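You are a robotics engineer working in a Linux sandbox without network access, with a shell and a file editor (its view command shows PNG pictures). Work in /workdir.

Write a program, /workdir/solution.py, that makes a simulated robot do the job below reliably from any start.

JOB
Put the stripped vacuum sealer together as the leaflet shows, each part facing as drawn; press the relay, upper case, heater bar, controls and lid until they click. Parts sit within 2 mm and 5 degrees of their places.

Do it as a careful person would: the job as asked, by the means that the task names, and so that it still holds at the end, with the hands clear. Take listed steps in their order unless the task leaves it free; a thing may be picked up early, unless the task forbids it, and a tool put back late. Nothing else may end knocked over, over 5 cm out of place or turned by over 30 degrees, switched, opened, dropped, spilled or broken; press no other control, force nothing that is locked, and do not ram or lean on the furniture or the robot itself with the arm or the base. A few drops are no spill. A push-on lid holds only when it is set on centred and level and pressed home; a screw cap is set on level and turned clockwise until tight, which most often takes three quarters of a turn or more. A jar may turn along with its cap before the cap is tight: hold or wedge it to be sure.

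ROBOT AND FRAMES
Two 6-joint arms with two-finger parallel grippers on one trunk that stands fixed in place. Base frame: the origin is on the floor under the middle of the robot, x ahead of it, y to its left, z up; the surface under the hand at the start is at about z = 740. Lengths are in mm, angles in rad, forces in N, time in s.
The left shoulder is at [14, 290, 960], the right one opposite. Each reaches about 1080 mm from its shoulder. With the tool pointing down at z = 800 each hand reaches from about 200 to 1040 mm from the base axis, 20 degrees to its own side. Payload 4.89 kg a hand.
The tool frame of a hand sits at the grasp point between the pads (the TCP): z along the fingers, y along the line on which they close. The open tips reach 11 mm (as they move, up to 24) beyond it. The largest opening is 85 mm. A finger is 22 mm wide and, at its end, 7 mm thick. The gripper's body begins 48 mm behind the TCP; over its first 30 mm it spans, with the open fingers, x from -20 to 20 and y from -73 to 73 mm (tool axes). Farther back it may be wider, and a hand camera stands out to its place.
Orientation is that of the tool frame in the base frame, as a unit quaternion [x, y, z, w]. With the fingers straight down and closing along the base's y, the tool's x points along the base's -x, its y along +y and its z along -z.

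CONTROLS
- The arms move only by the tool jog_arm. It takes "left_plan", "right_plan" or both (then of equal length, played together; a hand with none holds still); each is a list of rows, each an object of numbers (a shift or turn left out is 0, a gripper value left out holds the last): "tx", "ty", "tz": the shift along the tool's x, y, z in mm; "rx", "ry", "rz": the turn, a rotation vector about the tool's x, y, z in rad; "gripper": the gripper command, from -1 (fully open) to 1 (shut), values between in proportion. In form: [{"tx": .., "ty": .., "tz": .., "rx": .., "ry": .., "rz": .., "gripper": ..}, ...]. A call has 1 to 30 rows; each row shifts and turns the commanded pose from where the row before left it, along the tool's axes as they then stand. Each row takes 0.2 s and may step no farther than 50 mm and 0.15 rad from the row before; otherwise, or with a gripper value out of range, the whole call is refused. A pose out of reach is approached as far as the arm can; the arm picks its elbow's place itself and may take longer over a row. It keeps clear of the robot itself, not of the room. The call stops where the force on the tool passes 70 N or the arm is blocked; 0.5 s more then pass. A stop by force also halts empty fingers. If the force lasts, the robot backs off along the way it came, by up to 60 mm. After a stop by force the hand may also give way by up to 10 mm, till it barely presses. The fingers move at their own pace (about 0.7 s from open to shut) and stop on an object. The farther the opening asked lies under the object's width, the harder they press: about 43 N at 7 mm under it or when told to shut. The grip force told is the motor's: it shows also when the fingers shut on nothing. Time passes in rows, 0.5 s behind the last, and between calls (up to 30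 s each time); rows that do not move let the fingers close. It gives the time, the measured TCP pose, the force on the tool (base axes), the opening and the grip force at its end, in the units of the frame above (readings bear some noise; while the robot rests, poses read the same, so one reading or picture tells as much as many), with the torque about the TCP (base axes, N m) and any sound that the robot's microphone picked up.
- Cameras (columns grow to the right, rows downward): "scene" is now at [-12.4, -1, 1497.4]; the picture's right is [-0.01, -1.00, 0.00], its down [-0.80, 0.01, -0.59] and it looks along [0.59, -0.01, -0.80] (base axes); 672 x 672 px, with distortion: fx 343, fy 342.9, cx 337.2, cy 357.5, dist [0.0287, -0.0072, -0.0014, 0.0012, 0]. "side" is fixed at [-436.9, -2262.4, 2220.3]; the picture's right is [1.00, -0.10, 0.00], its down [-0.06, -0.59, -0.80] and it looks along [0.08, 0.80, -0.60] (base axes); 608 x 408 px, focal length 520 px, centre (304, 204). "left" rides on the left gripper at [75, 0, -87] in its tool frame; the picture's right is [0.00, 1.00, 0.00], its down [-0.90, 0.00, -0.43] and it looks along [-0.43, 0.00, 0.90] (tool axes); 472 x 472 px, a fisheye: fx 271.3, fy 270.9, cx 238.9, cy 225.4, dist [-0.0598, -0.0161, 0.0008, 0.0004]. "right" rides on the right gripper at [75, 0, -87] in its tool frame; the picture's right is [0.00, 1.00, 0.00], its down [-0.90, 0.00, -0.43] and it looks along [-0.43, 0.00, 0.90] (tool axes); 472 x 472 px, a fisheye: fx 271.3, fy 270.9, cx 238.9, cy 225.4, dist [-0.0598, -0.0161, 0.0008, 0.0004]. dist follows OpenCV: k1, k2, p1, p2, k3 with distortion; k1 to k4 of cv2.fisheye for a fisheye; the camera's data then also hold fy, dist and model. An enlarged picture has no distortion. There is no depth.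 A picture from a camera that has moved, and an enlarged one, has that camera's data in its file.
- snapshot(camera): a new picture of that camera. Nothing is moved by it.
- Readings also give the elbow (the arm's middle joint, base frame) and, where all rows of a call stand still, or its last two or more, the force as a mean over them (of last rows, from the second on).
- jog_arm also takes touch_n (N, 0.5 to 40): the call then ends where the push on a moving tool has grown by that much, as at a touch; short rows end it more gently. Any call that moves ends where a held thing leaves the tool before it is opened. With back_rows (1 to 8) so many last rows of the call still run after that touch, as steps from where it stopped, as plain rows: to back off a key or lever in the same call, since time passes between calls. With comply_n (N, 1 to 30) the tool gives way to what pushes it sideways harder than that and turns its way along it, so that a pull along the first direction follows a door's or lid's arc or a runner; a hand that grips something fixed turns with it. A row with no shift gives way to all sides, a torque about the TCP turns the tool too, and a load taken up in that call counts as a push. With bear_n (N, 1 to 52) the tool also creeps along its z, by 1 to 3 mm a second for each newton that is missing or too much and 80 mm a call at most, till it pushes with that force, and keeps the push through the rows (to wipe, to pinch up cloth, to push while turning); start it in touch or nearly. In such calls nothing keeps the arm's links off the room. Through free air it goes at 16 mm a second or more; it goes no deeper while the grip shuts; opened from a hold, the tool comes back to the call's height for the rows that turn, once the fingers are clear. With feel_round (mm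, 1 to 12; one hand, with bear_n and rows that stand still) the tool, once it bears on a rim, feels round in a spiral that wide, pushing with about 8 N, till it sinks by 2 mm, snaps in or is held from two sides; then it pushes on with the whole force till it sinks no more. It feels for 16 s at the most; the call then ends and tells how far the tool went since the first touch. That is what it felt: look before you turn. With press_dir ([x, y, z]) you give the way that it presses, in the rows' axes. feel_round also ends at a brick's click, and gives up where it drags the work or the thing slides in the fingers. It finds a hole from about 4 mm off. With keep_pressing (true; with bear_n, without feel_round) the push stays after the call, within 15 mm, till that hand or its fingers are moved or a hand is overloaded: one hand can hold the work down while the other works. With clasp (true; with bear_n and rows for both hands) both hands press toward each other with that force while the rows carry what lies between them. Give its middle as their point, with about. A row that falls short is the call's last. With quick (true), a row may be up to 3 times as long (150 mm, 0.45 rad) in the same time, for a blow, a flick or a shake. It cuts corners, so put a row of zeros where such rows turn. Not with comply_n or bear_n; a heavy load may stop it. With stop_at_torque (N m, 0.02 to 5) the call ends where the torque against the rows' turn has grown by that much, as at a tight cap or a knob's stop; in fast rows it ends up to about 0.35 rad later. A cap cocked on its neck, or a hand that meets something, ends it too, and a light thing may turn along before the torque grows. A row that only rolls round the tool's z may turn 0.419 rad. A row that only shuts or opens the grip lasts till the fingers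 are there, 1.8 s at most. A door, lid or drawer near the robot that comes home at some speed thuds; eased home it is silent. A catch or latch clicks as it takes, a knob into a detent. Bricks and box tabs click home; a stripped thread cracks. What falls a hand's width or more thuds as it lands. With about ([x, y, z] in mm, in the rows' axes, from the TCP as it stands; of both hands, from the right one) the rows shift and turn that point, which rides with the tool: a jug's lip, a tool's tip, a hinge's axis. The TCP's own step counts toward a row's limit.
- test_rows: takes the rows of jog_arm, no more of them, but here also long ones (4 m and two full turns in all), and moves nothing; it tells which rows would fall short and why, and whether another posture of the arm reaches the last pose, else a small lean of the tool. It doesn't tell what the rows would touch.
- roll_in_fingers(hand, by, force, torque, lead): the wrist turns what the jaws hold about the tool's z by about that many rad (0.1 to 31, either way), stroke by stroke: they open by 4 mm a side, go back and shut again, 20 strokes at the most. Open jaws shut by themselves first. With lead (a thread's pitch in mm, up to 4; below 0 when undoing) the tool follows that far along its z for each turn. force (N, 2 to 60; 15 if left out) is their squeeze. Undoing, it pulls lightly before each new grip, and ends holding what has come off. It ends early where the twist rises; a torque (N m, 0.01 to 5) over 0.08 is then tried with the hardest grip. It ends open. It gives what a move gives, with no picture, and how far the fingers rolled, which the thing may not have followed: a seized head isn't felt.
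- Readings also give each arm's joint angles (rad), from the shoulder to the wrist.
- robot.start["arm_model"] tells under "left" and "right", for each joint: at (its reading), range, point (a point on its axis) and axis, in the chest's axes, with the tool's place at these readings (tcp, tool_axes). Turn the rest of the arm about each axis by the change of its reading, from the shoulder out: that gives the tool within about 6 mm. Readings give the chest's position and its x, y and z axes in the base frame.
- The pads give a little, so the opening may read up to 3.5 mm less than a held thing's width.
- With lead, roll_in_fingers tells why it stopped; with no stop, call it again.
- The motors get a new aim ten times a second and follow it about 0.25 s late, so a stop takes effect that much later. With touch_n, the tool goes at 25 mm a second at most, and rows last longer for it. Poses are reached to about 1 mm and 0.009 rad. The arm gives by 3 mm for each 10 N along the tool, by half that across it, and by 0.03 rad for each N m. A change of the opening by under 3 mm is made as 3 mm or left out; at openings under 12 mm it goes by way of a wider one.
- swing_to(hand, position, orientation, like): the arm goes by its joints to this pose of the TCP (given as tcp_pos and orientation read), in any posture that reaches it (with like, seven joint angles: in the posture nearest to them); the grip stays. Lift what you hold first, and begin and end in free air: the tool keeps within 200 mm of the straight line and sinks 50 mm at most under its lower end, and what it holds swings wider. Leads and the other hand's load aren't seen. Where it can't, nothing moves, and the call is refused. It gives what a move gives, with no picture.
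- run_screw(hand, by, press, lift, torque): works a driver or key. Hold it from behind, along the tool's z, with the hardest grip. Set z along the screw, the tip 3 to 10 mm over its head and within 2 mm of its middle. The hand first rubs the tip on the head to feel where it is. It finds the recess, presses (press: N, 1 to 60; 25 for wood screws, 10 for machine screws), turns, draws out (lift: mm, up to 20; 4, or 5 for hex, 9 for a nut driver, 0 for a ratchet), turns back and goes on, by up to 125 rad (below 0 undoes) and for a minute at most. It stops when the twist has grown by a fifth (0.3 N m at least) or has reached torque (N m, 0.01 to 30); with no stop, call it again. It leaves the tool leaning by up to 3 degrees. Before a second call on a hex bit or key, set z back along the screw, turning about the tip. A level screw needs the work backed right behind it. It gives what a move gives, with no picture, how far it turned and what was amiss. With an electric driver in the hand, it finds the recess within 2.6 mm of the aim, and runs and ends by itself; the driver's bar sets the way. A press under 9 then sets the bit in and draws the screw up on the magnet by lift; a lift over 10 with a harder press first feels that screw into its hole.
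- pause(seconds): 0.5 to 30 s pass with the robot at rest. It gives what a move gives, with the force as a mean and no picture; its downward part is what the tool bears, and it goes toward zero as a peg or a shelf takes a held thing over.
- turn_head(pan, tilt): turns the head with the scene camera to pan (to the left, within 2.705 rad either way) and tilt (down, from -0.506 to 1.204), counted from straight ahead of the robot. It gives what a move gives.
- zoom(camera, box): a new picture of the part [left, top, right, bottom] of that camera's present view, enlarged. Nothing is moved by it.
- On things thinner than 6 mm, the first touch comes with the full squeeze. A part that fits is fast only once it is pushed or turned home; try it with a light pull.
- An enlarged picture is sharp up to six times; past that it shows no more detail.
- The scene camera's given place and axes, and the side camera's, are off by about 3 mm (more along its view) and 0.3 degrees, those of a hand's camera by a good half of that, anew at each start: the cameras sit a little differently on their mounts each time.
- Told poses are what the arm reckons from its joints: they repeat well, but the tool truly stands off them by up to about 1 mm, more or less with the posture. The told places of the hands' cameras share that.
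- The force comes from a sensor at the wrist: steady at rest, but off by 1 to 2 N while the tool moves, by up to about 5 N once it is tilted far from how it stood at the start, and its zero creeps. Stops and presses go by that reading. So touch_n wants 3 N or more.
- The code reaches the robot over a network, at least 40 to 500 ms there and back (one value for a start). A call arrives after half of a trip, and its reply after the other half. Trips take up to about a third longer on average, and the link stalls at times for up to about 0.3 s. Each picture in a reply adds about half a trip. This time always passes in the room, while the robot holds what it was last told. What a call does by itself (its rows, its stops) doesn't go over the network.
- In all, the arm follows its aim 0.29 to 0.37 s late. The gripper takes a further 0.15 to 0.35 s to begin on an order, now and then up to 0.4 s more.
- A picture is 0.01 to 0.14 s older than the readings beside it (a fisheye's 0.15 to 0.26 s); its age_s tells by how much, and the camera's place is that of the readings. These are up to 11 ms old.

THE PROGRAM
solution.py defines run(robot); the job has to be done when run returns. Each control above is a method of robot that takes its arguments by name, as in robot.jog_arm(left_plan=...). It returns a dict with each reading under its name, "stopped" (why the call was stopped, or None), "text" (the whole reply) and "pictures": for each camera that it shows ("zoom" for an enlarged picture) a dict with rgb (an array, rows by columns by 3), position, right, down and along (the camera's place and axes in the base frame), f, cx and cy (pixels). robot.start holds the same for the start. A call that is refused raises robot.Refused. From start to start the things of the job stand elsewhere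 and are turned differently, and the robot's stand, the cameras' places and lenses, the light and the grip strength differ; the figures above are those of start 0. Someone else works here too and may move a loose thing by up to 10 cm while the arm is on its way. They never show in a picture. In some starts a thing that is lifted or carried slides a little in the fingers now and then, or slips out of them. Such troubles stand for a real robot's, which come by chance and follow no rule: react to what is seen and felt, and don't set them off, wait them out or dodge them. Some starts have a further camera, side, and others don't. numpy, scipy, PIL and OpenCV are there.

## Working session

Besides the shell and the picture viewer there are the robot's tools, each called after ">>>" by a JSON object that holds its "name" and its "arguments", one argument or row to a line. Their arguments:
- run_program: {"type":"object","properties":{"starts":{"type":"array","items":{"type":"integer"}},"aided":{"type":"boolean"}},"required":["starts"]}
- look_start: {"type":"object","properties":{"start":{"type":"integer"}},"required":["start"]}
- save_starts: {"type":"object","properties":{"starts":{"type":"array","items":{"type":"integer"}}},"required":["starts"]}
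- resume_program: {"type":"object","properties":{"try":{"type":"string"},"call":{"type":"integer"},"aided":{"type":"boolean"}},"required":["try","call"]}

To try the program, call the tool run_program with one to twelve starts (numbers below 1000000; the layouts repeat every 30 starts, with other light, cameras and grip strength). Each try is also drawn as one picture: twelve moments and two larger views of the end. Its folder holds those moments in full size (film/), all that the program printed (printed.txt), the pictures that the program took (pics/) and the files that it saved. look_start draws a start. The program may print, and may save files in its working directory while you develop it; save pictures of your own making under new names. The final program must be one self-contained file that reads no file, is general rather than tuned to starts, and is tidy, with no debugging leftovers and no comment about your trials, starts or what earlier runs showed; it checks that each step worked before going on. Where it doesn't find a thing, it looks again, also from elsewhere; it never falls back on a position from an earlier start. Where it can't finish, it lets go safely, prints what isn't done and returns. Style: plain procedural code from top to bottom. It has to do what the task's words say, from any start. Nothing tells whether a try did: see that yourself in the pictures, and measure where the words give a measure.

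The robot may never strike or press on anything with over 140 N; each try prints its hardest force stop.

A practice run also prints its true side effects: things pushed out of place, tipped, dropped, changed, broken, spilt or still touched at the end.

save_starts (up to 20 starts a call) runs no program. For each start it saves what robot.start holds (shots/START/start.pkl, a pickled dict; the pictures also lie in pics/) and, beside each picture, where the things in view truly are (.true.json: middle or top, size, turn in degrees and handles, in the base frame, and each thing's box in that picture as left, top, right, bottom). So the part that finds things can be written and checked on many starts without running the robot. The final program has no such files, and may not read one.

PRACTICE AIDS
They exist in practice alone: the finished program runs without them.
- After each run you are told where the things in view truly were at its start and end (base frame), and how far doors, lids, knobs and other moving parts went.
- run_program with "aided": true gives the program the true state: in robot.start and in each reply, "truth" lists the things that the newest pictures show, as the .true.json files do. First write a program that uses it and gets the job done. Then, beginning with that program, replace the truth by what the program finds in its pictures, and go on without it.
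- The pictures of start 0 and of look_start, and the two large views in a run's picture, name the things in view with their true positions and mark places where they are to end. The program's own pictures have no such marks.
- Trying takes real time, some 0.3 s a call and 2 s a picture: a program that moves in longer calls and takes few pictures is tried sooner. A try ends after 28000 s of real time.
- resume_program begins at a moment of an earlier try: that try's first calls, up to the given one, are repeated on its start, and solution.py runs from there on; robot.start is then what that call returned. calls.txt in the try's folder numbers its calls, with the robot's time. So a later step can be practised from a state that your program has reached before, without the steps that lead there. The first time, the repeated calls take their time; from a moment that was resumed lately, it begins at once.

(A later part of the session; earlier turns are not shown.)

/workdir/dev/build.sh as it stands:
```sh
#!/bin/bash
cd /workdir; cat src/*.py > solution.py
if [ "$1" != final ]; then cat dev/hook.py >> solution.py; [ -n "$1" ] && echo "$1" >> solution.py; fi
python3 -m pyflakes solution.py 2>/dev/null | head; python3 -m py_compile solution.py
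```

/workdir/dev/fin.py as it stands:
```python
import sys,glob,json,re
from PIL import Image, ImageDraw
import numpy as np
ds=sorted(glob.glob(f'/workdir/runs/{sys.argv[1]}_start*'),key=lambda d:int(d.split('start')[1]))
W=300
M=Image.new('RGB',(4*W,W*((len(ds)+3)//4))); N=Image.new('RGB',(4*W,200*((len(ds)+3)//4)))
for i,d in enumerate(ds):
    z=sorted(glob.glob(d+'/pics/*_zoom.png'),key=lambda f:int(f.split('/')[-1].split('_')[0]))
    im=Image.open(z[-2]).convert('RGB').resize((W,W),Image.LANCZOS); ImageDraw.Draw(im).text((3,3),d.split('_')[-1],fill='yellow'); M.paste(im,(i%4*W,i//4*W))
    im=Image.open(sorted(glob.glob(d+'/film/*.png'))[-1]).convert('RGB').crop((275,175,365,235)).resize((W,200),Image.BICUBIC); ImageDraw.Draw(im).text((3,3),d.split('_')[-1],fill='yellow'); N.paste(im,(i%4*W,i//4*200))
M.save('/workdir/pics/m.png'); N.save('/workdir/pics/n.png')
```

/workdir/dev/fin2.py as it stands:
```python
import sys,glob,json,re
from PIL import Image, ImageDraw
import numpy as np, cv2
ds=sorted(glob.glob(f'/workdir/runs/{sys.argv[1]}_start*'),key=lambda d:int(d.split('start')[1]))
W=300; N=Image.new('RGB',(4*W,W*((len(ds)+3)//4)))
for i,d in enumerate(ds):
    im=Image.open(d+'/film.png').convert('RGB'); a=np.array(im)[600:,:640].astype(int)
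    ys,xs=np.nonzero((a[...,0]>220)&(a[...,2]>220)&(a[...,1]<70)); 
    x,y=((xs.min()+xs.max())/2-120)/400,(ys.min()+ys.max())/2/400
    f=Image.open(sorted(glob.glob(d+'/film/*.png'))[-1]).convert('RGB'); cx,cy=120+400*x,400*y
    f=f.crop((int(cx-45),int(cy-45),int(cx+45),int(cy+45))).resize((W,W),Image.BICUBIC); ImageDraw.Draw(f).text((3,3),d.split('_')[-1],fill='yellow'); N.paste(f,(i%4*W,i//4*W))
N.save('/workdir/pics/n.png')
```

>>> {"name": "run_program", "arguments": {
  "starts": [84,90,92]
}}

```text
start 84: the program ran to its end; ended at 1344 s after 823 calls; force stops 0; side effects: none; picture: runs/063_start84/film.png
truly, at the start (base frame, mm): lower case middle [486.0, 120.0, 754.0], turned 178.0 degrees; transformer middle [396.0, -109.0, 759.0], turned -40.0 degrees; small pump middle [694.0, -313.0, 757.0], turned -79.0 degrees; air valve middle [743.0, -291.0, 757.0], turned 101.0 degrees; air filter middle [786.0, -226.0, 750.0], turned 30.0 degrees; air pipe middle [854.0, -205.0, 748.0], turned 15.0 degrees; control board middle [742.0, -136.0, 748.0], turned 142.0 degrees; drip tray middle [643.0, 439.0, 747.0], turned 0.0 degrees; oblong gasket middle [643.0, 386.0, 746.0], turned 1.0 degrees; relay middle [584.0, -141.0, 747.0], turned 10.0 degrees; upper case middle [743.0, 85.0, 766.0], turned -90.0 degrees; heater bar middle [680.0, 558.0, 746.0], turned -46.0 degrees; lid catch middle [405.0, -335.0, 746.0], turned -90.0 degrees; lid catch middle [558.0, -52.0, 746.0], turned 177.0 degrees; green key top middle [371.0, -216.0, 747.0], turned 31.0 degrees; orange key top middle [712.0, -219.0, 747.0], turned -144.0 degrees
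truly, at the end (base frame, mm): lower case middle [484.0, 116.0, 754.0], turned 179.0 degrees; transformer middle [577.0, 75.0, 765.0], turned -1.0 degrees; small pump middle [484.0, 77.0, 763.0], turned 179.0 degrees; air valve middle [394.0, 78.0, 763.0], turned 178.0 degrees; air filter middle [385.0, 143.0, 756.0], turned 38.0 degrees; air pipe middle [424.0, 77.0, 781.0], turned -2.0 degrees; control board middle [537.0, 140.0, 759.0], turned 179.0 degrees; drip tray middle [485.0, 137.0, 781.0], turned -1.0 degrees; oblong gasket middle [484.0, 137.0, 784.0], turned -1.0 degrees; relay middle [437.0, 142.0, 756.0], turned 179.0 degrees; upper case middle [484.0, 116.0, 786.0], turned 179.0 degrees; heater bar middle [485.0, 171.0, 780.0], turned -1.0 degrees; lid catch middle [356.0, 148.0, 783.0], turned 179.0 degrees; lid catch middle [614.0, 144.0, 783.0], turned 179.0 degrees; green key top middle [451.0, 75.0, 804.0], turned -1.0 degrees; orange key top middle [416.0, 75.0, 804.0], turned 179.0 degrees
the right hand was stopped on its way; trying again
the right hand was stopped on its way; trying again
the left hand was stopped on its way; trying again
the left hand was stopped on its way; trying again
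the left hand was stopped on its way; trying again
the right hand was stopped on its way; trying again
the left hand was stopped on its way; trying again
The sealer is put together.

start 90: the program ran to its end; ended at 1349 s after 809 calls; force stops 0; side effects: none; picture: runs/063_start90/film.png
truly, at the start (base frame, mm): lower case middle [542.0, -50.0, 754.0], turned -173.0 degrees; transformer middle [463.0, -365.0, 759.0], turned -179.0 degrees; small pump middle [618.0, -453.0, 757.0], turned -41.0 degrees; air valve middle [508.0, -288.0, 757.0], turned -26.0 degrees; air filter middle [579.0, -276.0, 750.0], turned 5.0 degrees; air pipe middle [823.0, -459.0, 748.0], turned 33.0 degrees; control board middle [760.0, -324.0, 748.0], turned -89.0 degrees; drip tray middle [644.0, 440.0, 747.0], turned 27.0 degrees; oblong gasket middle [779.0, 247.0, 746.0], turned 173.0 degrees; relay middle [700.0, -324.0, 747.0], turned 82.0 degrees; upper case middle [796.0, -44.0, 766.0], turned -89.0 degrees; heater bar middle [632.0, 316.0, 746.0], turned -6.0 degrees; lid catch middle [665.0, -286.0, 746.0], turned 93.0 degrees; lid catch middle [745.0, -414.0, 746.0], turned 51.0 degrees; green key top middle [894.0, -340.0, 747.0], turned 78.0 degrees; orange key top middle [886.0, -403.0, 747.0], turned 154.0 degrees
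truly, at the end (base frame, mm): lower case middle [542.0, -50.0, 754.0], turned -173.0 degrees; transformer middle [640.0, -77.0, 765.0], turned -173.0 degrees; small pump middle [547.0, -89.0, 763.0], turned -172.0 degrees; air valve middle [458.0, -101.0, 763.0], turned 8.0 degrees; air filter middle [440.0, -37.0, 756.0], turned 7.0 degrees; air pipe middle [488.0, -97.0, 781.0], turned 8.0 degrees; control board middle [591.0, -19.0, 759.0], turned 7.0 degrees; drip tray middle [539.0, -29.0, 781.0], turned 7.0 degrees; oblong gasket middle [539.0, -30.0, 784.0], turned -173.0 degrees; relay middle [492.0, -31.0, 756.0], turned 8.0 degrees; upper case middle [542.0, -50.0, 786.0], turned -173.0 degrees; heater bar middle [535.0, 5.0, 780.0], turned 7.0 degrees; lid catch middle [667.0, -4.0, 783.0], turned -173.0 degrees; lid catch middle [411.0, -36.0, 783.0], turned -173.0 degrees; green key top middle [516.0, -96.0, 804.0], turned 8.0 degrees; orange key top middle [481.0, -100.0, 804.0], turned -172.0 degrees
the right hand was stopped on its way; trying again
the right hand was stopped on its way; trying again
the right hand was stopped on its way; trying again
the left hand was stopped on its way; trying again
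the right hand was stopped on its way; trying again
the right hand was stopped on its way; trying again
the left hand was stopped on its way; trying again
The sealer is put together.

start 92: the program ran to its end; ended at 1509 s after 862 calls; force stops 0; side effects: none; picture: runs/063_start92/film.png
truly, at the start (base frame, mm): lower case middle [578.0, 135.0, 754.0], turned -90.0 degrees; transformer middle [505.0, -67.0, 759.0], turned -108.0 degrees; small pump middle [806.0, -247.0, 757.0], turned 164.0 degrees; air valve middle [591.0, -266.0, 757.0], turned -100.0 degrees; air filter middle [816.0, -172.0, 750.0], turned 21.0 degrees; air pipe middle [754.0, -65.0, 748.0], turned -67.0 degrees; control board middle [466.0, -135.0, 748.0], turned 4.0 degrees; drip tray middle [510.0, 572.0, 747.0], turned 46.0 degrees; oblong gasket middle [466.0, 448.0, 746.0], turned 169.0 degrees; relay middle [653.0, -221.0, 747.0], turned -178.0 degrees; upper case middle [739.0, 151.0, 766.0], turned -89.0 degrees; heater bar middle [751.0, 517.0, 746.0], turned -13.0 degrees; lid catch middle [693.0, -184.0, 746.0], turned -144.0 degrees; lid catch middle [457.0, -359.0, 746.0], turned -166.0 degrees; green key top middle [604.0, -166.0, 747.0], turned 109.0 degrees; orange key top middle [446.0, -235.0, 747.0], turned 41.0 degrees
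truly, at the end (base frame, mm): lower case middle [579.0, 135.0, 754.0], turned -90.0 degrees; transformer middle [619.0, 228.0, 765.0], turned -90.0 degrees; small pump middle [620.0, 135.0, 763.0], turned -90.0 degrees; air valve middle [620.0, 45.0, 763.0], turned -90.0 degrees; air filter middle [555.0, 35.0, 756.0], turned 92.0 degrees; air pipe middle [620.0, 75.0, 781.0], turned -89.0 degrees; control board middle [554.0, 186.0, 759.0], turned -90.0 degrees; drip tray middle [559.0, 134.0, 781.0], turned 90.0 degrees; oblong gasket middle [559.0, 134.0, 784.0], turned 90.0 degrees; relay middle [554.0, 87.0, 756.0], turned -90.0 degrees; upper case middle [579.0, 135.0, 786.0], turned -90.0 degrees; heater bar middle [524.0, 135.0, 780.0], turned -90.0 degrees; lid catch middle [549.0, 264.0, 783.0], turned -90.0 degrees; lid catch middle [550.0, 6.0, 783.0], turned 90.0 degrees; green key top middle [621.0, 103.0, 804.0], turned 90.0 degrees; orange key top middle [621.0, 68.0, 804.0], turned 90.0 degrees
the right hand was stopped on its way; trying again
the left hand was stopped on its way; trying again
the right hand was stopped on its way; trying again
the right hand was stopped on its way; trying again
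the left hand was stopped on its way; trying again
the left hand was stopped on its way; trying again
the left hand was stopped on its way; trying again
the left hand was stopped on its way; trying again
the left hand was stopped on its way; trying again
the left hand was stopped on its way; trying again
The sealer is put together.
```

```bash
cd /workdir && dev/build.sh final; md5sum solution.py; python3 - <<'E'
import re
for s in (84,90,92):
    prev=None;worst=[]
    for l in open(f'/workdir/runs/063_start{s}/log.txt'):
        if l.startswith(' survey'):
            cur={}
            for k,x,y in re.findall(r'([a-z][a-z ]*) \[\s*(-?\d+)\.\s+(-?\d+)\.\]',l): cur.setdefault(k.strip(),[]).append((int(x),int(y)))
            if prev:
                for k,ps in cur.items():
                    for p in ps:
                        d=min((abs(p[0]-q[0])+abs(p[1]-q[1]) for q in prev.get(k,[])),default=999)
                        if d>25: worst.append((k,p,d))
            if 'None' in l: worst.append(('none',re.findall(r'([a-z][a-z ]*) None',l)))
            prev=cur
    print(s,worst)
E
grep -n "HITCH the\|^==" runs/063_start92/log.txt | cut -c1-60 | tr '\n' ';'; echo; grep -n -B3 "HITCH the" runs/063_start92/log.txt | grep -B2 -A1 "TOUCH\|stopped in" | cut -c1-220
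```

```text
2708f1a2bd8af815418eaa0d1f55b130  solution.py
84 []
90 []
92 [('filter', (770, -128), 89), ('heater', (715, 451), 107)]
8:== valve (call 20, 141 s real);48:== pump (call 52, 173 s real);57: HITCH the right hand was stopped on its way;94:== transformer (call 97, 211 s real);110: HITCH the left hand was stopped on its way;148:== pipe (call 150, 287 s real);179:== filter (call 173, 305 s real);194: HITCH the right hand was stopped on its way;251:== relay (call 242, 376 s real);263: HITCH the right hand was stopped on its way;316:== board (call 298, 424 s real);349:== upper case (call 322, 442 s real);366: HITCH the left hand was stopped on its way;409:== tray (call 378, 532 s real);449:== heater (call 411, 562 s real);464: HITCH the left hand was stopped on its way;509:== gasket (call 466, 734 s real);519: HITCH the left hand was stopped on its way;565:== knob (call 522, 785 s real);598:== catch (call 547, 812 s real);608: HITCH the left hand was stopped on its way;680:== catch (call 621, 880 s real);750:== blue key (call 676, 926 s real);779:== orange key (call 699, 943 s real);808:== green key (call 721, 960 s real);834:== display (call 740, 974 s real);843: HITCH the left hand was stopped on its way;877:== lid (call 785, 1015 s real);896: HITCH the left hand was stopped on its way;
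107-     best v23 close_on transformer m0.45 d[0.4 -0.3 0.0 | 0.0 0.0 -0.3]
108-  held [-1.1 -0.2 41.9 | 179.9 0.0 90.3] vs plan [-1.0 -0.2 0.3 | -0.0 -0.1 0.3]
109-   #112 t191 l n12  -> [534.2   7.9 835.3] y-13.6 t0.1 F[-0.5, 0.3, -1.1] w36.4/0 stopped in row 5 (left hand): the held thing left the tool; the commanded pose is now the measured one
110: HITCH the left hand was stopped on its way
--
191-     best v37 close_on filter m0.74 d[0.2 0.0 -0.0 | 0.0 -0.0 0.2]
192-  held [-0.2 -0.0 32.8 | 179.9 -0.1 29.8] vs plan [-0.1 -0.0 -0.4 | 0.0 -0.1 -0.2]
193-   #187 t337 r n12  -> [692.6 -72.9 835.2] y14.4 t-0.1 F[1.2, 0.2, -0.8] w8.5/0 stopped in row 6 (right hand): the held thing left the tool; the commanded pose is now the measured one
194: HITCH the right hand was stopped on its way
--
461-     best v94 close_on heater m0.91 d[-0.1 0.2 -0.0 | 0.0 -0.0 -0.0]
462-  held [0.6 0.2 30.1 | 180.0 -0.0 0.0] vs plan [0.6 0.2 -0.7 | -0.0 -0.0 0.0]
463-   #424 t754 l n15  -> [669.2 376.8 854.4] y-40.9 t0.1 F[0.5, 1.0, -0.2] w0.0/26 heard: thud | stopped in row 7 (left hand): the held thing left the tool; the commanded pose is now the measured one
464: HITCH the left hand was stopped on its way
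```

```bash
cd /workdir && md5sum solution.py && diff solution.py dev/final_055.py; awk 'length>120' solution.py | wc -l; grep -c "open(\|pickle\|_log" solution.py; tail -5 solution.py
```

```text
2708f1a2bd8af815418eaa0d1f55b130  solution.py
1070d1069
<     job['bumped'] = bool(stopped)
1908,1915d1906
< def look_round(job, thing):
<     """Something was in the way to a part: see anew where the other things lie."""
<     frame = thing['pose']
<     survey(job)
<     thing['pose'] = frame
<     map_clutter(job)
< 
< 
1917,1918c1908
<     """After a hitch: get clear, find again what is lost or was in the way, and put down what is held."""
<     bumped = job.pop('bumped', False)
---
>     """After a hitch: get clear, find again what is lost, and put down what is held."""
1935,1936d1924
<     elif bumped and not perched(job, thing):
<         look_round(job, thing)
0
0
    except Exception as trouble:
        print(f'Giving up: {trouble}')
    finish(job)
    missing = ', '.join(seat['kind'] for seat in to_do(job))
    print(f'Not fitted: {missing}' if missing else 'The sealer is put together.')
```

>>> {"name": "run_program", "arguments": {
  "starts": [94,95,96,97,98,99,100,101,102,103,104,105]
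}}

```text
start 94: the program ran to its end; ended at 1027 s after 628 calls; force stops 0; side effects: none; picture: runs/064_start94/film.png
truly, at the start (base frame, mm): lower case middle [519.0, -16.0, 754.0], turned -91.0 degrees; transformer middle [399.0, -158.0, 759.0], turned 114.0 degrees; small pump middle [620.0, -322.0, 757.0], turned -23.0 degrees; air valve middle [338.0, -229.0, 757.0], turned -135.0 degrees; air filter middle [751.0, -340.0, 750.0], turned -89.0 degrees; air pipe middle [625.0, -235.0, 748.0], turned -66.0 degrees; control board middle [859.0, -340.0, 748.0], turned -18.0 degrees; drip tray middle [612.0, 338.0, 747.0], turned 0.0 degrees; oblong gasket middle [596.0, 291.0, 746.0], turned 3.0 degrees; relay middle [511.0, -256.0, 747.0], turned -151.0 degrees; upper case middle [692.0, 2.0, 766.0], turned -91.0 degrees; heater bar middle [506.0, 435.0, 746.0], turned -18.0 degrees; lid catch middle [433.0, -287.0, 746.0], turned 64.0 degrees; lid catch middle [520.0, -199.0, 746.0], turned -24.0 degrees; green key top middle [558.0, -434.0, 747.0], turned -14.0 degrees; orange key top middle [606.0, -384.0, 747.0], turned -177.0 degrees
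truly, at the end (base frame, mm): lower case middle [520.0, -17.0, 754.0], turned -90.0 degrees; transformer middle [561.0, 76.0, 765.0], turned 90.0 degrees; small pump middle [560.0, -17.0, 763.0], turned -90.0 degrees; air valve middle [559.0, -107.0, 763.0], turned -90.0 degrees; air filter middle [494.0, -116.0, 756.0], turned -84.0 degrees; air pipe middle [560.0, -77.0, 781.0], turned -90.0 degrees; control board middle [496.0, 36.0, 759.0], turned 90.0 degrees; drip tray middle [499.0, -16.0, 781.0], turned -90.0 degrees; oblong gasket middle [499.0, -16.0, 784.0], turned -90.0 degrees; relay middle [494.0, -64.0, 756.0], turned -90.0 degrees; upper case middle [520.0, -17.0, 786.0], turned -90.0 degrees; heater bar middle [465.0, -16.0, 780.0], turned -90.0 degrees; lid catch middle [489.0, -145.0, 783.0], turned -91.0 degrees; lid catch middle [491.0, 113.0, 783.0], turned -91.0 degrees; green key top middle [561.0, -49.0, 804.0], turned 90.0 degrees; orange key top middle [561.0, -84.0, 804.0], turned -90.0 degrees
the right hand was stopped on its way; trying again
The sealer is put together.

start 95: the program ran to its end; ended at 1208 s after 697 calls; force stops 0; side effects: none; picture: runs/064_start95/film.png
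truly, at the start (base frame, mm): lower case middle [502.0, 40.0, 754.0], turned -100.0 degrees; transformer middle [671.0, -146.0, 759.0], turned -3.0 degrees; small pump middle [407.0, -345.0, 757.0], turned -132.0 degrees; air valve middle [591.0, -276.0, 757.0], turned 153.0 degrees; air filter middle [381.0, -160.0, 750.0], turned 53.0 degrees; air pipe middle [615.0, -351.0, 748.0], turned 166.0 degrees; control board middle [749.0, -167.0, 748.0], turned -101.0 degrees; drip tray middle [481.0, 401.0, 747.0], turned 166.0 degrees; oblong gasket middle [585.0, 324.0, 746.0], turned 2.0 degrees; relay middle [377.0, -116.0, 747.0], turned 157.0 degrees; upper case middle [687.0, 49.0, 766.0], turned -86.0 degrees; heater bar middle [563.0, 483.0, 746.0], turned -4.0 degrees; lid catch middle [392.0, -424.0, 746.0], turned -30.0 degrees; lid catch middle [489.0, -199.0, 746.0], turned -133.0 degrees; green key top middle [738.0, -299.0, 747.0], turned -170.0 degrees; orange key top middle [648.0, -274.0, 747.0], turned 141.0 degrees
truly, at the end (base frame, mm): lower case middle [499.0, 40.0, 754.0], turned -101.0 degrees; transformer middle [556.0, 124.0, 765.0], turned 80.0 degrees; small pump middle [539.0, 33.0, 763.0], turned -101.0 degrees; air valve middle [523.0, -55.0, 763.0], turned -101.0 degrees; air filter middle [457.0, -53.0, 756.0], turned 53.0 degrees; air pipe middle [528.0, -25.0, 781.0], turned -101.0 degrees; control board middle [485.0, 95.0, 759.0], turned -101.0 degrees; drip tray middle [479.0, 43.0, 781.0], turned -101.0 degrees; oblong gasket middle [479.0, 43.0, 784.0], turned 79.0 degrees; relay middle [466.0, -3.0, 756.0], turned 79.0 degrees; upper case middle [499.0, 40.0, 786.0], turned -101.0 degrees; heater bar middle [445.0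, 50.0, 780.0], turned -101.0 degrees; lid catch middle [494.0, 172.0, 783.0], turned 79.0 degrees; lid catch middle [446.0, -81.0, 783.0], turned 80.0 degrees; green key top middle [535.0, 1.0, 804.0], turned -101.0 degrees; orange key top middle [528.0, -34.0, 804.0], turned 79.0 degrees
the tray is not home; trying again
the right hand was stopped on its way; trying again
the display lies elsewhere; trying again
The sealer is put together.

start 96: the program ran to its end; ended at 1003 s after 595 calls; force stops 0; side effects: none; picture: runs/064_start96/film.png
truly, at the start (base frame, mm): lower case middle [453.0, -26.0, 754.0], turned 171.0 degrees; transformer middle [541.0, -253.0, 759.0], turned 55.0 degrees; small pump middle [551.0, -361.0, 757.0], turned -31.0 degrees; air valve middle [415.0, -464.0, 757.0], turned 134.0 degrees; air filter middle [274.0, -210.0, 750.0], turned 45.0 degrees; air pipe middle [848.0, -328.0, 748.0], turned 23.0 degrees; control board middle [670.0, -443.0, 748.0], turned 172.0 degrees; drip tray middle [501.0, 338.0, 747.0], turned -8.0 degrees; oblong gasket middle [542.0, 256.0, 746.0], turned 2.0 degrees; relay middle [658.0, -364.0, 747.0], turned 169.0 degrees; upper case middle [690.0, -60.0, 766.0], turned -91.0 degrees; heater bar middle [609.0, 405.0, 746.0], turned -172.0 degrees; lid catch middle [710.0, -283.0, 746.0], turned 178.0 degrees; lid catch middle [763.0, -407.0, 746.0], turned 0.0 degrees; green key top middle [720.0, -224.0, 747.0], turned -170.0 degrees; orange key top middle [644.0, -498.0, 747.0], turned 54.0 degrees
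truly, at the end (base frame, mm): lower case middle [453.0, -26.0, 754.0], turned 171.0 degrees; transformer middle [538.0, -80.0, 765.0], turned -9.0 degrees; small pump middle [447.0, -65.0, 763.0], turned 171.0 degrees; air valve middle [358.0, -51.0, 763.0], turned 171.0 degrees; air filter middle [359.0, 15.0, 756.0], turned 49.0 degrees; air pipe middle [388.0, -56.0, 781.0], turned -10.0 degrees; control board middle [508.0, -10.0, 759.0], turned 171.0 degrees; drip tray middle [456.0, -6.0, 781.0], turned -9.0 degrees; oblong gasket middle [456.0, -6.0, 784.0], turned -9.0 degrees; relay middle [410.0, 6.0, 756.0], turned 170.0 degrees; upper case middle [453.0, -26.0, 786.0], turned 171.0 degrees; heater bar middle [462.0, 28.0, 780.0], turned 171.0 degrees; lid catch middle [331.0, 25.0, 783.0], turned 171.0 degrees; lid catch middle [585.0, -18.0, 783.0], turned -9.0 degrees; green key top middle [415.0, -62.0, 804.0], turned 170.0 degrees; orange key top middle [380.0, -57.0, 804.0], turned -9.0 degrees
The sealer is put together.

start 97: the program ran to its end; ended at 1057 s after 579 calls; force stops 0; side effects: none; picture: runs/064_start97/film.png
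truly, at the start (base frame, mm): lower case middle [500.0, 171.0, 754.0], turned -7.0 degrees; transformer middle [799.0, -54.0, 759.0], turned -160.0 degrees; small pump middle [532.0, -163.0, 757.0], turned 178.0 degrees; air valve middle [524.0, -303.0, 757.0], turned 99.0 degrees; air filter middle [560.0, -249.0, 750.0], turned -95.0 degrees; air pipe middle [648.0, -223.0, 748.0], turned 142.0 degrees; control board middle [881.0, -181.0, 748.0], turned 58.0 degrees; drip tray middle [715.0, 506.0, 747.0], turned -1.0 degrees; oblong gasket middle [569.0, 440.0, 746.0], turned -6.0 degrees; relay middle [571.0, -58.0, 747.0], turned -125.0 degrees; upper case middle [771.0, 139.0, 766.0], turned -91.0 degrees; heater bar middle [691.0, 618.0, 746.0], turned -56.0 degrees; lid catch middle [417.0, -66.0, 746.0], turned 156.0 degrees; lid catch middle [697.0, -47.0, 746.0], turned 160.0 degrees; green key top middle [469.0, -250.0, 747.0], turned 144.0 degrees; orange key top middle [754.0, -174.0, 747.0], turned -121.0 degrees
truly, at the end (base frame, mm): lower case middle [502.0, 171.0, 754.0], turned -7.0 degrees; transformer middle [414.0, 221.0, 765.0], turned 174.0 degrees; small pump middle [507.0, 211.0, 763.0], turned -7.0 degrees; air valve middle [597.0, 200.0, 763.0], turned 173.0 degrees; air filter middle [599.0, 134.0, 756.0], turned -94.0 degrees; air pipe middle [567.0, 204.0, 781.0], turned 174.0 degrees; control board middle [448.0, 152.0, 759.0], turned -7.0 degrees; drip tray middle [500.0, 150.0, 781.0], turned -7.0 degrees; oblong gasket middle [500.0, 150.0, 784.0], turned -7.0 degrees; relay middle [547.0, 141.0, 756.0], turned -6.0 degrees; upper case middle [502.0, 171.0, 786.0], turned -7.0 degrees; heater bar middle [496.0, 116.0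, 780.0], turned -7.0 degrees; lid catch middle [371.0, 156.0, 783.0], turned 173.0 degrees; lid catch middle [627.0, 126.0, 783.0], turned -7.0 degrees; green key top middle [539.0, 209.0, 804.0], turned 173.0 degrees; orange key top middle [574.0, 205.0, 804.0], turned -8.0 degrees
The sealer is put together.

start 98: the program ran to its end; ended at 1193 s after 630 calls; force stops 0; side effects: none; picture: runs/064_start98/film.png
truly, at the start (base frame, mm): lower case middle [512.0, 51.0, 754.0], turned 31.0 degrees; transformer middle [630.0, -194.0, 759.0], turned 19.0 degrees; small pump middle [741.0, -320.0, 757.0], turned 16.0 degrees; air valve middle [736.0, -152.0, 757.0], turned -128.0 degrees; air filter middle [540.0, -113.0, 750.0], turned -178.0 degrees; air pipe middle [730.0, -221.0, 748.0], turned 95.0 degrees; control board middle [609.0, -300.0, 748.0], turned 180.0 degrees; drip tray middle [717.0, 391.0, 747.0], turned -3.0 degrees; oblong gasket middle [720.0, 504.0, 746.0], turned -177.0 degrees; relay middle [817.0, -351.0, 747.0], turned -28.0 degrees; upper case middle [793.0, 35.0, 766.0], turned -90.0 degrees; heater bar middle [759.0, 436.0, 746.0], turned -4.0 degrees; lid catch middle [905.0, -216.0, 746.0], turned 18.0 degrees; lid catch middle [966.0, -227.0, 746.0], turned -177.0 degrees; green key top middle [775.0, -166.0, 747.0], turned 113.0 degrees; orange key top middle [923.0, -289.0, 747.0], turned -6.0 degrees
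truly, at the end (base frame, mm): lower case middle [512.0, 51.0, 754.0], turned 31.0 degrees; transformer middle [412.0, 37.0, 765.0], turned 31.0 degrees; small pump middle [492.0, 85.0, 763.0], turned 31.0 degrees; air valve middle [569.0, 131.0, 763.0], turned -149.0 degrees; air filter middle [611.0, 80.0, 756.0], turned -179.0 degrees; air pipe middle [544.0, 116.0, 781.0], turned 30.0 degrees; control board middle [480.0, 2.0, 759.0], turned -149.0 degrees; drip tray middle [522.0, 32.0, 781.0], turned 31.0 degrees; oblong gasket middle [522.0, 32.0, 784.0], turned -149.0 degrees; relay middle [566.0, 54.0, 756.0], turned 30.0 degrees; upper case middle [512.0, 51.0, 786.0], turned 31.0 degrees; heater bar middle [540.0, 3.0, 780.0], turned 31.0 degrees; lid catch middle [417.0, -41.0, 783.0], turned -149.0 degrees; lid catch middle [638.0, 91.0, 783.0], turned -149.0 degrees; green key top middle [518.0, 103.0, 804.0], turned -150.0 degrees; orange key top middle [548.0, 121.0, 804.0], turned 30.0 degrees
the catch was not between the fingers; trying again
the catch is not where it was seen; trying again
The sealer is put together.

start 99: the program ran to its end; ended at 899 s after 554 calls; force stops 0; side effects: none; picture: runs/064_start99/film.png
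truly, at the start (base frame, mm): lower case middle [543.0, 89.0, 754.0], turned -92.0 degrees; transformer middle [595.0, -292.0, 759.0], turned -102.0 degrees; small pump middle [738.0, -255.0, 757.0], turned 79.0 degrees; air valve middle [305.0, -199.0, 757.0], turned 180.0 degrees; air filter middle [510.0, -130.0, 750.0], turned -36.0 degrees; air pipe middle [543.0, -216.0, 748.0], turned -32.0 degrees; control board middle [636.0, -104.0, 748.0], turned -171.0 degrees; drip tray middle [559.0, 496.0, 747.0], turned 34.0 degrees; oblong gasket middle [550.0, 399.0, 746.0], turned -3.0 degrees; relay middle [649.0, -316.0, 747.0], turned -91.0 degrees; upper case middle [701.0, 79.0, 766.0], turned -91.0 degrees; heater bar middle [608.0, 594.0, 746.0], turned -173.0 degrees; lid catch middle [737.0, -124.0, 746.0], turned 36.0 degrees; lid catch middle [641.0, -162.0, 746.0], turned 164.0 degrees; green key top middle [376.0, -91.0, 747.0], turned -50.0 degrees; orange key top middle [725.0, -175.0, 747.0], turned -99.0 degrees
truly, at the end (base frame, mm): lower case middle [544.0, 89.0, 754.0], turned -92.0 degrees; transformer middle [586.0, 181.0, 765.0], turned -92.0 degrees; small pump middle [584.0, 88.0, 763.0], turned -92.0 degrees; air valve middle [581.0, -2.0, 763.0], turned -92.0 degrees; air filter middle [515.0, -9.0, 756.0], turned -40.0 degrees; air pipe middle [582.0, 28.0, 781.0], turned -92.0 degrees; control board middle [520.0, 141.0, 759.0], turned -92.0 degrees; drip tray middle [523.0, 89.0, 781.0], turned 88.0 degrees; oblong gasket middle [523.0, 90.0, 784.0], turned -92.0 degrees; relay middle [517.0, 42.0, 756.0], turned -92.0 degrees; upper case middle [544.0, 89.0, 786.0], turned -92.0 degrees; heater bar middle [489.0, 91.0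, 780.0], turned 88.0 degrees; lid catch middle [509.0, -39.0, 783.0], turned 89.0 degrees; lid catch middle [518.0, 219.0, 783.0], turned -92.0 degrees; green key top middle [584.0, 56.0, 804.0], turned -92.0 degrees; orange key top middle [583.0, 21.0, 804.0], turned -91.0 degrees
The sealer is put together.

start 100: the program ran to its end; ended at 1024 s after 587 calls; force stops 0; side effects: none; picture: runs/064_start100/film.png
truly, at the start (base frame, mm): lower case middle [562.0, 53.0, 754.0], turned -103.0 degrees; transformer middle [691.0, -178.0, 759.0], turned 11.0 degrees; small pump middle [771.0, -213.0, 757.0], turned 102.0 degrees; air valve middle [894.0, -341.0, 757.0], turned 52.0 degrees; air filter middle [644.0, -266.0, 750.0], turned -109.0 degrees; air pipe middle [938.0, -258.0, 748.0], turned 102.0 degrees; control board middle [841.0, -197.0, 748.0], turned -86.0 degrees; drip tray middle [677.0, 367.0, 747.0], turned -168.0 degrees; oblong gasket middle [700.0, 533.0, 746.0], turned 5.0 degrees; relay middle [783.0, -315.0, 747.0], turned -90.0 degrees; upper case middle [770.0, 50.0, 766.0], turned -85.0 degrees; heater bar middle [710.0, 438.0, 746.0], turned -2.0 degrees; lid catch middle [827.0, -343.0, 746.0], turned -106.0 degrees; lid catch middle [624.0, -197.0, 746.0], turned 164.0 degrees; green key top middle [524.0, -257.0, 747.0], turned 46.0 degrees; orange key top middle [469.0, -328.0, 747.0], turned 44.0 degrees
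truly, at the end (base frame, mm): lower case middle [562.0, 52.0, 754.0], turned -103.0 degrees; transformer middle [623.0, 133.0, 765.0], turned 77.0 degrees; small pump middle [601.0, 43.0, 763.0], turned -103.0 degrees; air valve middle [580.0, -45.0, 763.0], turned 77.0 degrees; air filter middle [515.0, -40.0, 756.0], turned -107.0 degrees; air pipe middle [588.0, -15.0, 781.0], turned 76.0 degrees; control board middle [550.0, 108.0, 759.0], turned -103.0 degrees; drip tray middle [542.0, 56.0, 781.0], turned -104.0 degrees; oblong gasket middle [542.0, 56.0, 784.0], turned 77.0 degrees; relay middle [527.0, 11.0, 756.0], turned -104.0 degrees; upper case middle [562.0, 52.0, 786.0], turned -103.0 degrees; heater bar middle [509.0, 65.0, 780.0], turned 77.0 degrees; lid catch middle [503.0, -67.0, 783.0], turned 77.0 degrees; lid catch middle [563.0, 184.0, 783.0], turned -104.0 degrees; green key top middle [596.0, 11.0, 804.0], turned 77.0 degrees; orange key top middle [588.0, -23.0, 804.0], turned 77.0 degrees
the transformer is not where it was seen; trying again
The sealer is put together.

start 101: the program ran to its end; ended at 1038 s after 608 calls; force stops 0; side effects: none; picture: runs/064_start101/film.png
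truly, at the start (base frame, mm): lower case middle [582.0, -3.0, 754.0], turned -99.0 degrees; transformer middle [709.0, -279.0, 759.0], turned -88.0 degrees; small pump middle [436.0, -300.0, 757.0], turned 102.0 degrees; air valve middle [640.0, -310.0, 757.0], turned -12.0 degrees; air filter middle [694.0, -342.0, 750.0], turned 28.0 degrees; air pipe middle [825.0, -207.0, 748.0], turned 147.0 degrees; control board middle [914.0, -275.0, 748.0], turned 80.0 degrees; drip tray middle [778.0, 483.0, 747.0], turned -4.0 degrees; oblong gasket middle [692.0, 294.0, 746.0], turned -8.0 degrees; relay middle [544.0, -432.0, 747.0], turned -70.0 degrees; upper case middle [796.0, -12.0, 766.0], turned -89.0 degrees; heater bar middle [528.0, 389.0, 746.0], turned -160.0 degrees; lid catch middle [814.0, -311.0, 746.0], turned -155.0 degrees; lid catch middle [585.0, -195.0, 746.0], turned 73.0 degrees; green key top middle [639.0, -227.0, 747.0], turned 130.0 degrees; orange key top middle [495.0, -252.0, 747.0], turned 79.0 degrees
truly, at the end (base frame, mm): lower case middle [582.0, -2.0, 754.0], turned -99.0 degrees; transformer middle [636.0, 84.0, 765.0], turned -99.0 degrees; small pump middle [621.0, -9.0, 763.0], turned -99.0 degrees; air valve middle [607.0, -97.0, 763.0], turned 82.0 degrees; air filter middle [542.0, -97.0, 756.0], turned 30.0 degrees; air pipe middle [612.0, -68.0, 781.0], turned 81.0 degrees; control board middle [565.0, 53.0, 759.0], turned 81.0 degrees; drip tray middle [561.0, 1.0, 781.0], turned -99.0 degrees; oblong gasket middle [561.0, 1.0, 784.0], turned -99.0 degrees; relay middle [550.0, -46.0, 756.0], turned -99.0 degrees; upper case middle [582.0, -2.0, 786.0], turned -99.0 degrees; heater bar middle [528.0, 6.0, 780.0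], turned -99.0 degrees; lid catch middle [532.0, -125.0, 783.0], turned 81.0 degrees; lid catch middle [573.0, 130.0, 783.0], turned 81.0 degrees; green key top middle [618.0, -41.0, 804.0], turned 81.0 degrees; orange key top middle [613.0, -75.0, 804.0], turned 81.0 degrees
the relay was not between the fingers; trying again
the relay is not where it was seen; trying again
The sealer is put together.

start 102: the program ran to its end; ended at 1997 s after 1048 calls; force stops 0; side effects: none; picture: runs/064_start102/film.png
truly, at the start (base frame, mm): lower case middle [626.0, 131.0, 754.0], turned -90.0 degrees; transformer middle [679.0, -227.0, 759.0], turned 156.0 degrees; small pump middle [679.0, -295.0, 757.0], turned 172.0 degrees; air valve middle [552.0, -78.0, 757.0], turned -175.0 degrees; air filter middle [840.0, -74.0, 750.0], turned 73.0 degrees; air pipe middle [776.0, -87.0, 748.0], turned -119.0 degrees; control board middle [805.0, -171.0, 748.0], turned -174.0 degrees; drip tray middle [577.0, 484.0, 747.0], turned 19.0 degrees; oblong gasket middle [796.0, 547.0, 746.0], turned 1.0 degrees; relay middle [522.0, -170.0, 747.0], turned -107.0 degrees; upper case middle [786.0, 150.0, 766.0], turned -86.0 degrees; heater bar middle [822.0, 409.0, 746.0], turned 5.0 degrees; lid catch middle [843.0, -245.0, 746.0], turned 136.0 degrees; lid catch middle [707.0, -171.0, 746.0], turned 124.0 degrees; green key top middle [667.0, -32.0, 747.0], turned -3.0 degrees; orange key top middle [532.0, -228.0, 747.0], turned 45.0 degrees
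truly, at the end (base frame, mm): lower case middle [635.0, 132.0, 754.0], turned -81.0 degrees; transformer middle [661.0, 231.0, 765.0], turned -82.0 degrees; small pump middle [675.0, 139.0, 763.0], turned -82.0 degrees; air valve middle [688.0, 50.0, 763.0], turned -81.0 degrees; air filter middle [625.0, 29.0, 756.0], turned 88.0 degrees; air pipe middle [684.0, 79.0, 781.0], turned -81.0 degrees; control board middle [603.0, 180.0, 759.0], turned -82.0 degrees; drip tray middle [615.0, 129.0, 781.0], turned 98.0 degrees; oblong gasket middle [615.0, 130.0, 784.0], turned -81.0 degrees; relay middle [618.0, 81.0, 756.0], turned -82.0 degrees; upper case middle [635.0, 132.0, 786.0], turned -81.0 degrees; heater bar middle [581.0, 124.0, 780.0], turned -81.0 degrees; lid catch middle [625.0, 0.0, 783.0], turned -81.0 degrees; lid catch middle [587.0, 256.0, 783.0], turned 99.0 degrees; green key top middle [682.0, 107.0, 804.0], turned 98.0 degrees; orange key top middle [687.0, 72.0, 804.0], turned 98.0 degrees
the pump needed more room; trying again
the left hand was stopped on its way; trying again
the left hand was stopped on its way; trying again
the right hand did not reach its aim; trying again
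the knob is not home; trying again
the left hand did not reach its aim; trying again
the knob is not home; trying again
the knob is not home; trying again
the left hand was stopped on its way; trying again
the left hand was stopped on its way; trying again
the left hand was stopped on its way; trying again
the left hand was stopped on its way; trying again
the lid needed more room; trying again
The sealer is put together.

start 103: the program ran to its end; ended at 1154 s after 621 calls; force stops 0; side effects: none; picture: runs/064_start103/film.png
truly, at the start (base frame, mm): lower case middle [612.0, 37.0, 754.0], turned -171.0 degrees; transformer middle [612.0, -337.0, 759.0], turned 0.0 degrees; small pump middle [544.0, -156.0, 757.0], turned 120.0 degrees; air valve middle [709.0, -160.0, 757.0], turned -98.0 degrees; air filter middle [731.0, -307.0, 750.0], turned -123.0 degrees; air pipe middle [649.0, -178.0, 748.0], turned 94.0 degrees; control board middle [798.0, -240.0, 748.0], turned 9.0 degrees; drip tray middle [617.0, 439.0, 747.0], turned 9.0 degrees; oblong gasket middle [698.0, 316.0, 746.0], turned 1.0 degrees; relay middle [869.0, -372.0, 747.0], turned 120.0 degrees; upper case middle [843.0, -15.0, 766.0], turned -90.0 degrees; heater bar middle [706.0, 386.0, 746.0], turned 6.0 degrees; lid catch middle [585.0, -265.0, 746.0], turned 140.0 degrees; lid catch middle [762.0, -413.0, 746.0], turned -168.0 degrees; green key top middle [630.0, -251.0, 747.0], turned 24.0 degrees; orange key top middle [613.0, -190.0, 747.0], turned -31.0 degrees
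truly, at the end (base frame, mm): lower case middle [612.0, 36.0, 754.0], turned -170.0 degrees; transformer middle [710.0, 13.0, 765.0], turned 10.0 degrees; small pump middle [619.0, -3.0, 763.0], turned -171.0 degrees; air valve middle [530.0, -18.0, 763.0], turned -170.0 degrees; air filter middle [509.0, 45.0, 756.0], turned -116.0 degrees; air pipe middle [560.0, -13.0, 781.0], turned 11.0 degrees; control board middle [659.0, 70.0, 759.0], turned 10.0 degrees; drip tray middle [608.0, 57.0, 781.0], turned 10.0 degrees; oblong gasket middle [608.0, 57.0, 784.0], turned 10.0 degrees; relay middle [560.0, 53.0, 756.0], turned 10.0 degrees; upper case middle [612.0, 36.0, 786.0], turned -170.0 degrees; heater bar middle [603.0, 91.0, 780.0], turned 10.0 degrees; lid catch middle [480.0, 45.0, 783.0], turned 10.0 degrees; lid catch middle [734.0, 88.0, 783.0], turned -170.0 degrees; green key top middle [587.0, -10.0, 804.0], turned 10.0 degrees; orange key top middle [553.0, -16.0, 804.0], turned 9.0 degrees
The sealer is put together.

start 104: the program ran to its end; ended at 975 s after 574 calls; force stops 0; side effects: none; picture: runs/064_start104/film.png
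truly, at the start (base frame, mm): lower case middle [466.0, 22.0, 754.0], turned 144.0 degrees; transformer middle [618.0, -259.0, 759.0], turned -149.0 degrees; small pump middle [659.0, -164.0, 757.0], turned -98.0 degrees; air valve middle [860.0, -226.0, 757.0], turned -106.0 degrees; air filter middle [541.0, -218.0, 750.0], turned -144.0 degrees; air pipe middle [620.0, -326.0, 748.0], turned -12.0 degrees; control board middle [782.0, -185.0, 748.0], turned -95.0 degrees; drip tray middle [545.0, 548.0, 747.0], turned -159.0 degrees; oblong gasket middle [650.0, 333.0, 746.0], turned 2.0 degrees; relay middle [748.0, -301.0, 747.0], turned 139.0 degrees; upper case middle [733.0, 46.0, 766.0], turned -92.0 degrees; heater bar middle [774.0, 430.0, 746.0], turned 162.0 degrees; lid catch middle [453.0, -168.0, 746.0], turned 129.0 degrees; lid catch middle [521.0, -164.0, 746.0], turned -15.0 degrees; green key top middle [483.0, -326.0, 747.0], turned 92.0 degrees; orange key top middle [604.0, -193.0, 747.0], turned 52.0 degrees
truly, at the end (base frame, mm): lower case middle [466.0, 23.0, 754.0], turned 143.0 degrees; transformer middle [517.0, -65.0, 765.0], turned 144.0 degrees; small pump middle [443.0, -9.0, 763.0], turned 143.0 degrees; air valve middle [370.0, 44.0, 763.0], turned -37.0 degrees; air filter middle [401.0, 102.0, 756.0], turned -146.0 degrees; air pipe middle [395.0, 27.0, 781.0], turned -36.0 degrees; control board middle [523.0, 12.0, 759.0], turned -37.0 degrees; drip tray middle [479.0, 39.0, 781.0], turned 143.0 degrees; oblong gasket middle [478.0, 39.0, 784.0], turned -37.0 degrees; relay middle [443.0, 71.0, 756.0], turned -36.0 degrees; upper case middle [466.0, 23.0, 786.0], turned 143.0 degrees; heater bar middle [499.0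, 67.0, 780.0], turned 143.0 degrees; lid catch middle [588.0, -30.0, 783.0], turned 143.0 degrees; lid catch middle [381.0, 123.0, 783.0], turned 144.0 degrees; green key top middle [416.0, 8.0, 804.0], turned 143.0 degrees; orange key top middle [388.0, 29.0, 804.0], turned 144.0 degrees
the upper case lies elsewhere; trying again
The sealer is put together.

start 105: the program ran to its end; ended at 1105 s after 563 calls; force stops 0; side effects: none; picture: runs/064_start105/film.png
truly, at the start (base frame, mm): lower case middle [431.0, 110.0, 754.0], turned 28.0 degrees; transformer middle [359.0, -72.0, 759.0], turned -80.0 degrees; small pump middle [460.0, -45.0, 757.0], turned -4.0 degrees; air valve middle [314.0, -152.0, 757.0], turned -62.0 degrees; air filter middle [301.0, -258.0, 750.0], turned 21.0 degrees; air pipe middle [592.0, -134.0, 748.0], turned 36.0 degrees; control board middle [715.0, -125.0, 748.0], turned -8.0 degrees; drip tray middle [526.0, 475.0, 747.0], turned 7.0 degrees; oblong gasket middle [605.0, 410.0, 746.0], turned -7.0 degrees; relay middle [607.0, -230.0, 747.0], turned -125.0 degrees; upper case middle [677.0, 80.0, 766.0], turned -89.0 degrees; heater bar middle [711.0, 546.0, 746.0], turned 43.0 degrees; lid catch middle [562.0, -260.0, 746.0], turned 22.0 degrees; lid catch middle [464.0, -186.0, 746.0], turned -13.0 degrees; green key top middle [767.0, -219.0, 747.0], turned -87.0 degrees; orange key top middle [548.0, -304.0, 747.0], turned -43.0 degrees
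truly, at the end (base frame, mm): lower case middle [431.0, 110.0, 754.0], turned 27.0 degrees; transformer middle [329.0, 103.0, 765.0], turned -153.0 degrees; small pump middle [413.0, 145.0, 763.0], turned 27.0 degrees; air valve middle [493.0, 186.0, 763.0], turned 28.0 degrees; air filter middle [531.0, 133.0, 756.0], turned 20.0 degrees; air pipe middle [467.0, 173.0, 781.0], turned 27.0 degrees; control board middle [396.0, 64.0, 759.0], turned 27.0 degrees; drip tray middle [440.0, 91.0, 781.0], turned 27.0 degrees; oblong gasket middle [440.0, 91.0, 784.0], turned 27.0 degrees; relay middle [485.0, 109.0, 756.0], turned -153.0 degrees; upper case middle [431.0, 110.0, 786.0], turned 27.0 degrees; heater bar middle [455.0, 61.0, 780.0], turned 27.0 degrees; lid catch middle [559.0, 141.0, 783.0], turned 27.0 degrees; lid catch middle [329.0, 25.0, 783.0], turned -153.0 degrees; green key top middle [440.0, 162.0, 804.0], turned -153.0 degrees; orange key top middle [471.0, 177.0, 804.0], turned 27.0 degrees
The sealer is put together.
```

```bash
cd /workdir && python3 dev/fin.py 064; python3 dev/fin2.py 064; python3 - <<'E'
import numpy as np
S=[('transformer',-94,40),('pump',0,40),('valve',90,40),('filter',100,-25),('pipe',60,40),('board',-52,-25),('tray',0,-21),('gasket',0,-21),('relay',48,-25),('upper',0,0),('heater',0,-55),('catch',129,-30),('catch',129,-30),('green',32,42),('orange',67,42)]
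D={94:"520 -17 -90;561 76 90;560 -17 -90;559 -107 -90;494 -116 -84;560 -77 -90;496 36 90;499 -16 -90;499 -16 -90;494 -64 -90;520 -17 -90;465 -16 -90;489 -145 -91;491 113 -91;561 -49 90;561 -84 -90",
95:"499 40 -101;556 124 80;539 33 -101;523 -55 -101;457 -53 53;528 -25 -101;485 95 -101;479 43 -101;479 43 79;466 -3 79;499 40 -101;445 50 -101;494 172 79;446 -81 80;535 1 -101;528 -34 79",
96:"453 -26 171;538 -80 -9;447 -65 171;358 -51 171;359 15 49;388 -56 -10;508 -10 171;456 -6 -9;456 -6 -9;410 6 170;453 -26 171;462 28 171;331 25 171;585 -18 -9;415 -62 170;380 -57 -9",
97:"502 171 -7;414 221 174;507 211 -7;597 200 173;599 134 -94;567 204 174;448 152 -7;500 150 -7;500 150 -7;547 141 -6;502 171 -7;496 116 -7;371 156 173;627 126 -7;539 209 173;574 205 -8",
98:"512 51 31;412 37 31;492 85 31;569 131 -149;611 80 -179;544 116 30;480 2 -149;522 32 31;522 32 -149;566 54 30;512 51 31;540 3 31;417 -41 -149;638 91 -149;518 103 -150;548 121 30",
99:"544 89 -92;586 181 -92;584 88 -92;581 -2 -92;515 -9 -40;582 28 -92;520 141 -92;523 89 88;523 90 -92;517 42 -92;544 89 -92;489 91 88;509 -39 89;518 219 -92;584 56 -92;583 21 -91",
100:"562 52 -103;623 133 77;601 43 -103;580 -45 77;515 -40 -107;588 -15 76;550 108 -103;542 56 -104;542 56 77;527 11 -104;562 52 -103;509 65 77;503 -67 77;563 184 -104;596 11 77;588 -23 77",
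101:"582 -2 -99;636 84 -99;621 -9 -99;607 -97 82;542 -97 30;612 -68 81;565 53 81;561 1 -99;561 1 -99;550 -46 -99;582 -2 -99;528 6 -99;532 -125 81;573 130 81;618 -41 81;613 -75 81",
102:"635 132 -81;661 231 -82;675 139 -82;688 50 -81;625 29 88;684 79 -81;603 180 -82;615 129 98;615 130 -81;618 81 -82;635 132 -81;581 124 -81;625 0 -81;587 256 99;682 107 98;687 72 98",
103:"612 36 -170;710 13 10;619 -3 -171;530 -18 -170;509 45 -116;560 -13 11;659 70 10;608 57 10;608 57 10;560 53 10;612 36 -170;603 91 10;480 45 10;734 88 -170;587 -10 10;553 -16 9",
104:"466 23 143;517 -65 144;443 -9 143;370 44 -37;401 102 -146;395 27 -36;523 12 -37;479 39 143;478 39 -37;443 71 -36;466 23 143;499 67 143;588 -30 143;381 123 144;416 8 143;388 29 144",
105:"431 110 27;329 103 -153;413 145 27;493 186 28;531 133 20;467 173 27;396 64 27;440 91 27;440 91 27;485 109 -153;431 110 27;455 61 27;559 141 27;329 25 -153;440 162 -153;471 177 27"}
for s,t in D.items():
    R=np.array([[float(v) for v in r.split()] for r in t.split(';')]); c=R[0]; best=None
    for d in np.linspace(-.5,.5,11):
        a=np.radians(c[2]+d); M=np.array([[np.cos(a),np.sin(a)],[-np.sin(a),np.cos(a)]]); e=[]
        for (k,x,y),r in zip(S,R[1:]):
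            p=M@(r[:2]-c[:2])
            if k=='catch': p[0]=abs(p[0])
            e.append(np.hypot(p[0]-x,p[1]-y))
        if best is None or np.mean(e)<np.mean(best): best=e
    ang=max(abs((r[2]-c[2]+90)%180-90) for (k,_,_),r in zip(S,R[1:]) if k!='filter')
    print(s,'worst %.1f mm (%s), %.0f deg'%(max(best),S[int(np.argmax(best))][0],ang))
E
```

```text
94 worst 1.0 mm (relay), 1 deg
95 worst 1.4 mm (pipe), 1 deg
96 worst 1.5 mm (transformer), 1 deg
97 worst 1.0 mm (transformer), 1 deg
98 worst 1.3 mm (transformer), 1 deg
99 worst 1.3 mm (filter), 1 deg
100 worst 1.4 mm (transformer), 1 deg
101 worst 0.9 mm (green), 1 deg
102 worst 1.6 mm (catch), 1 deg
103 worst 1.6 mm (transformer), 1 deg
104 worst 1.2 mm (catch), 1 deg
105 worst 1.1 mm (orange), 1 deg
```

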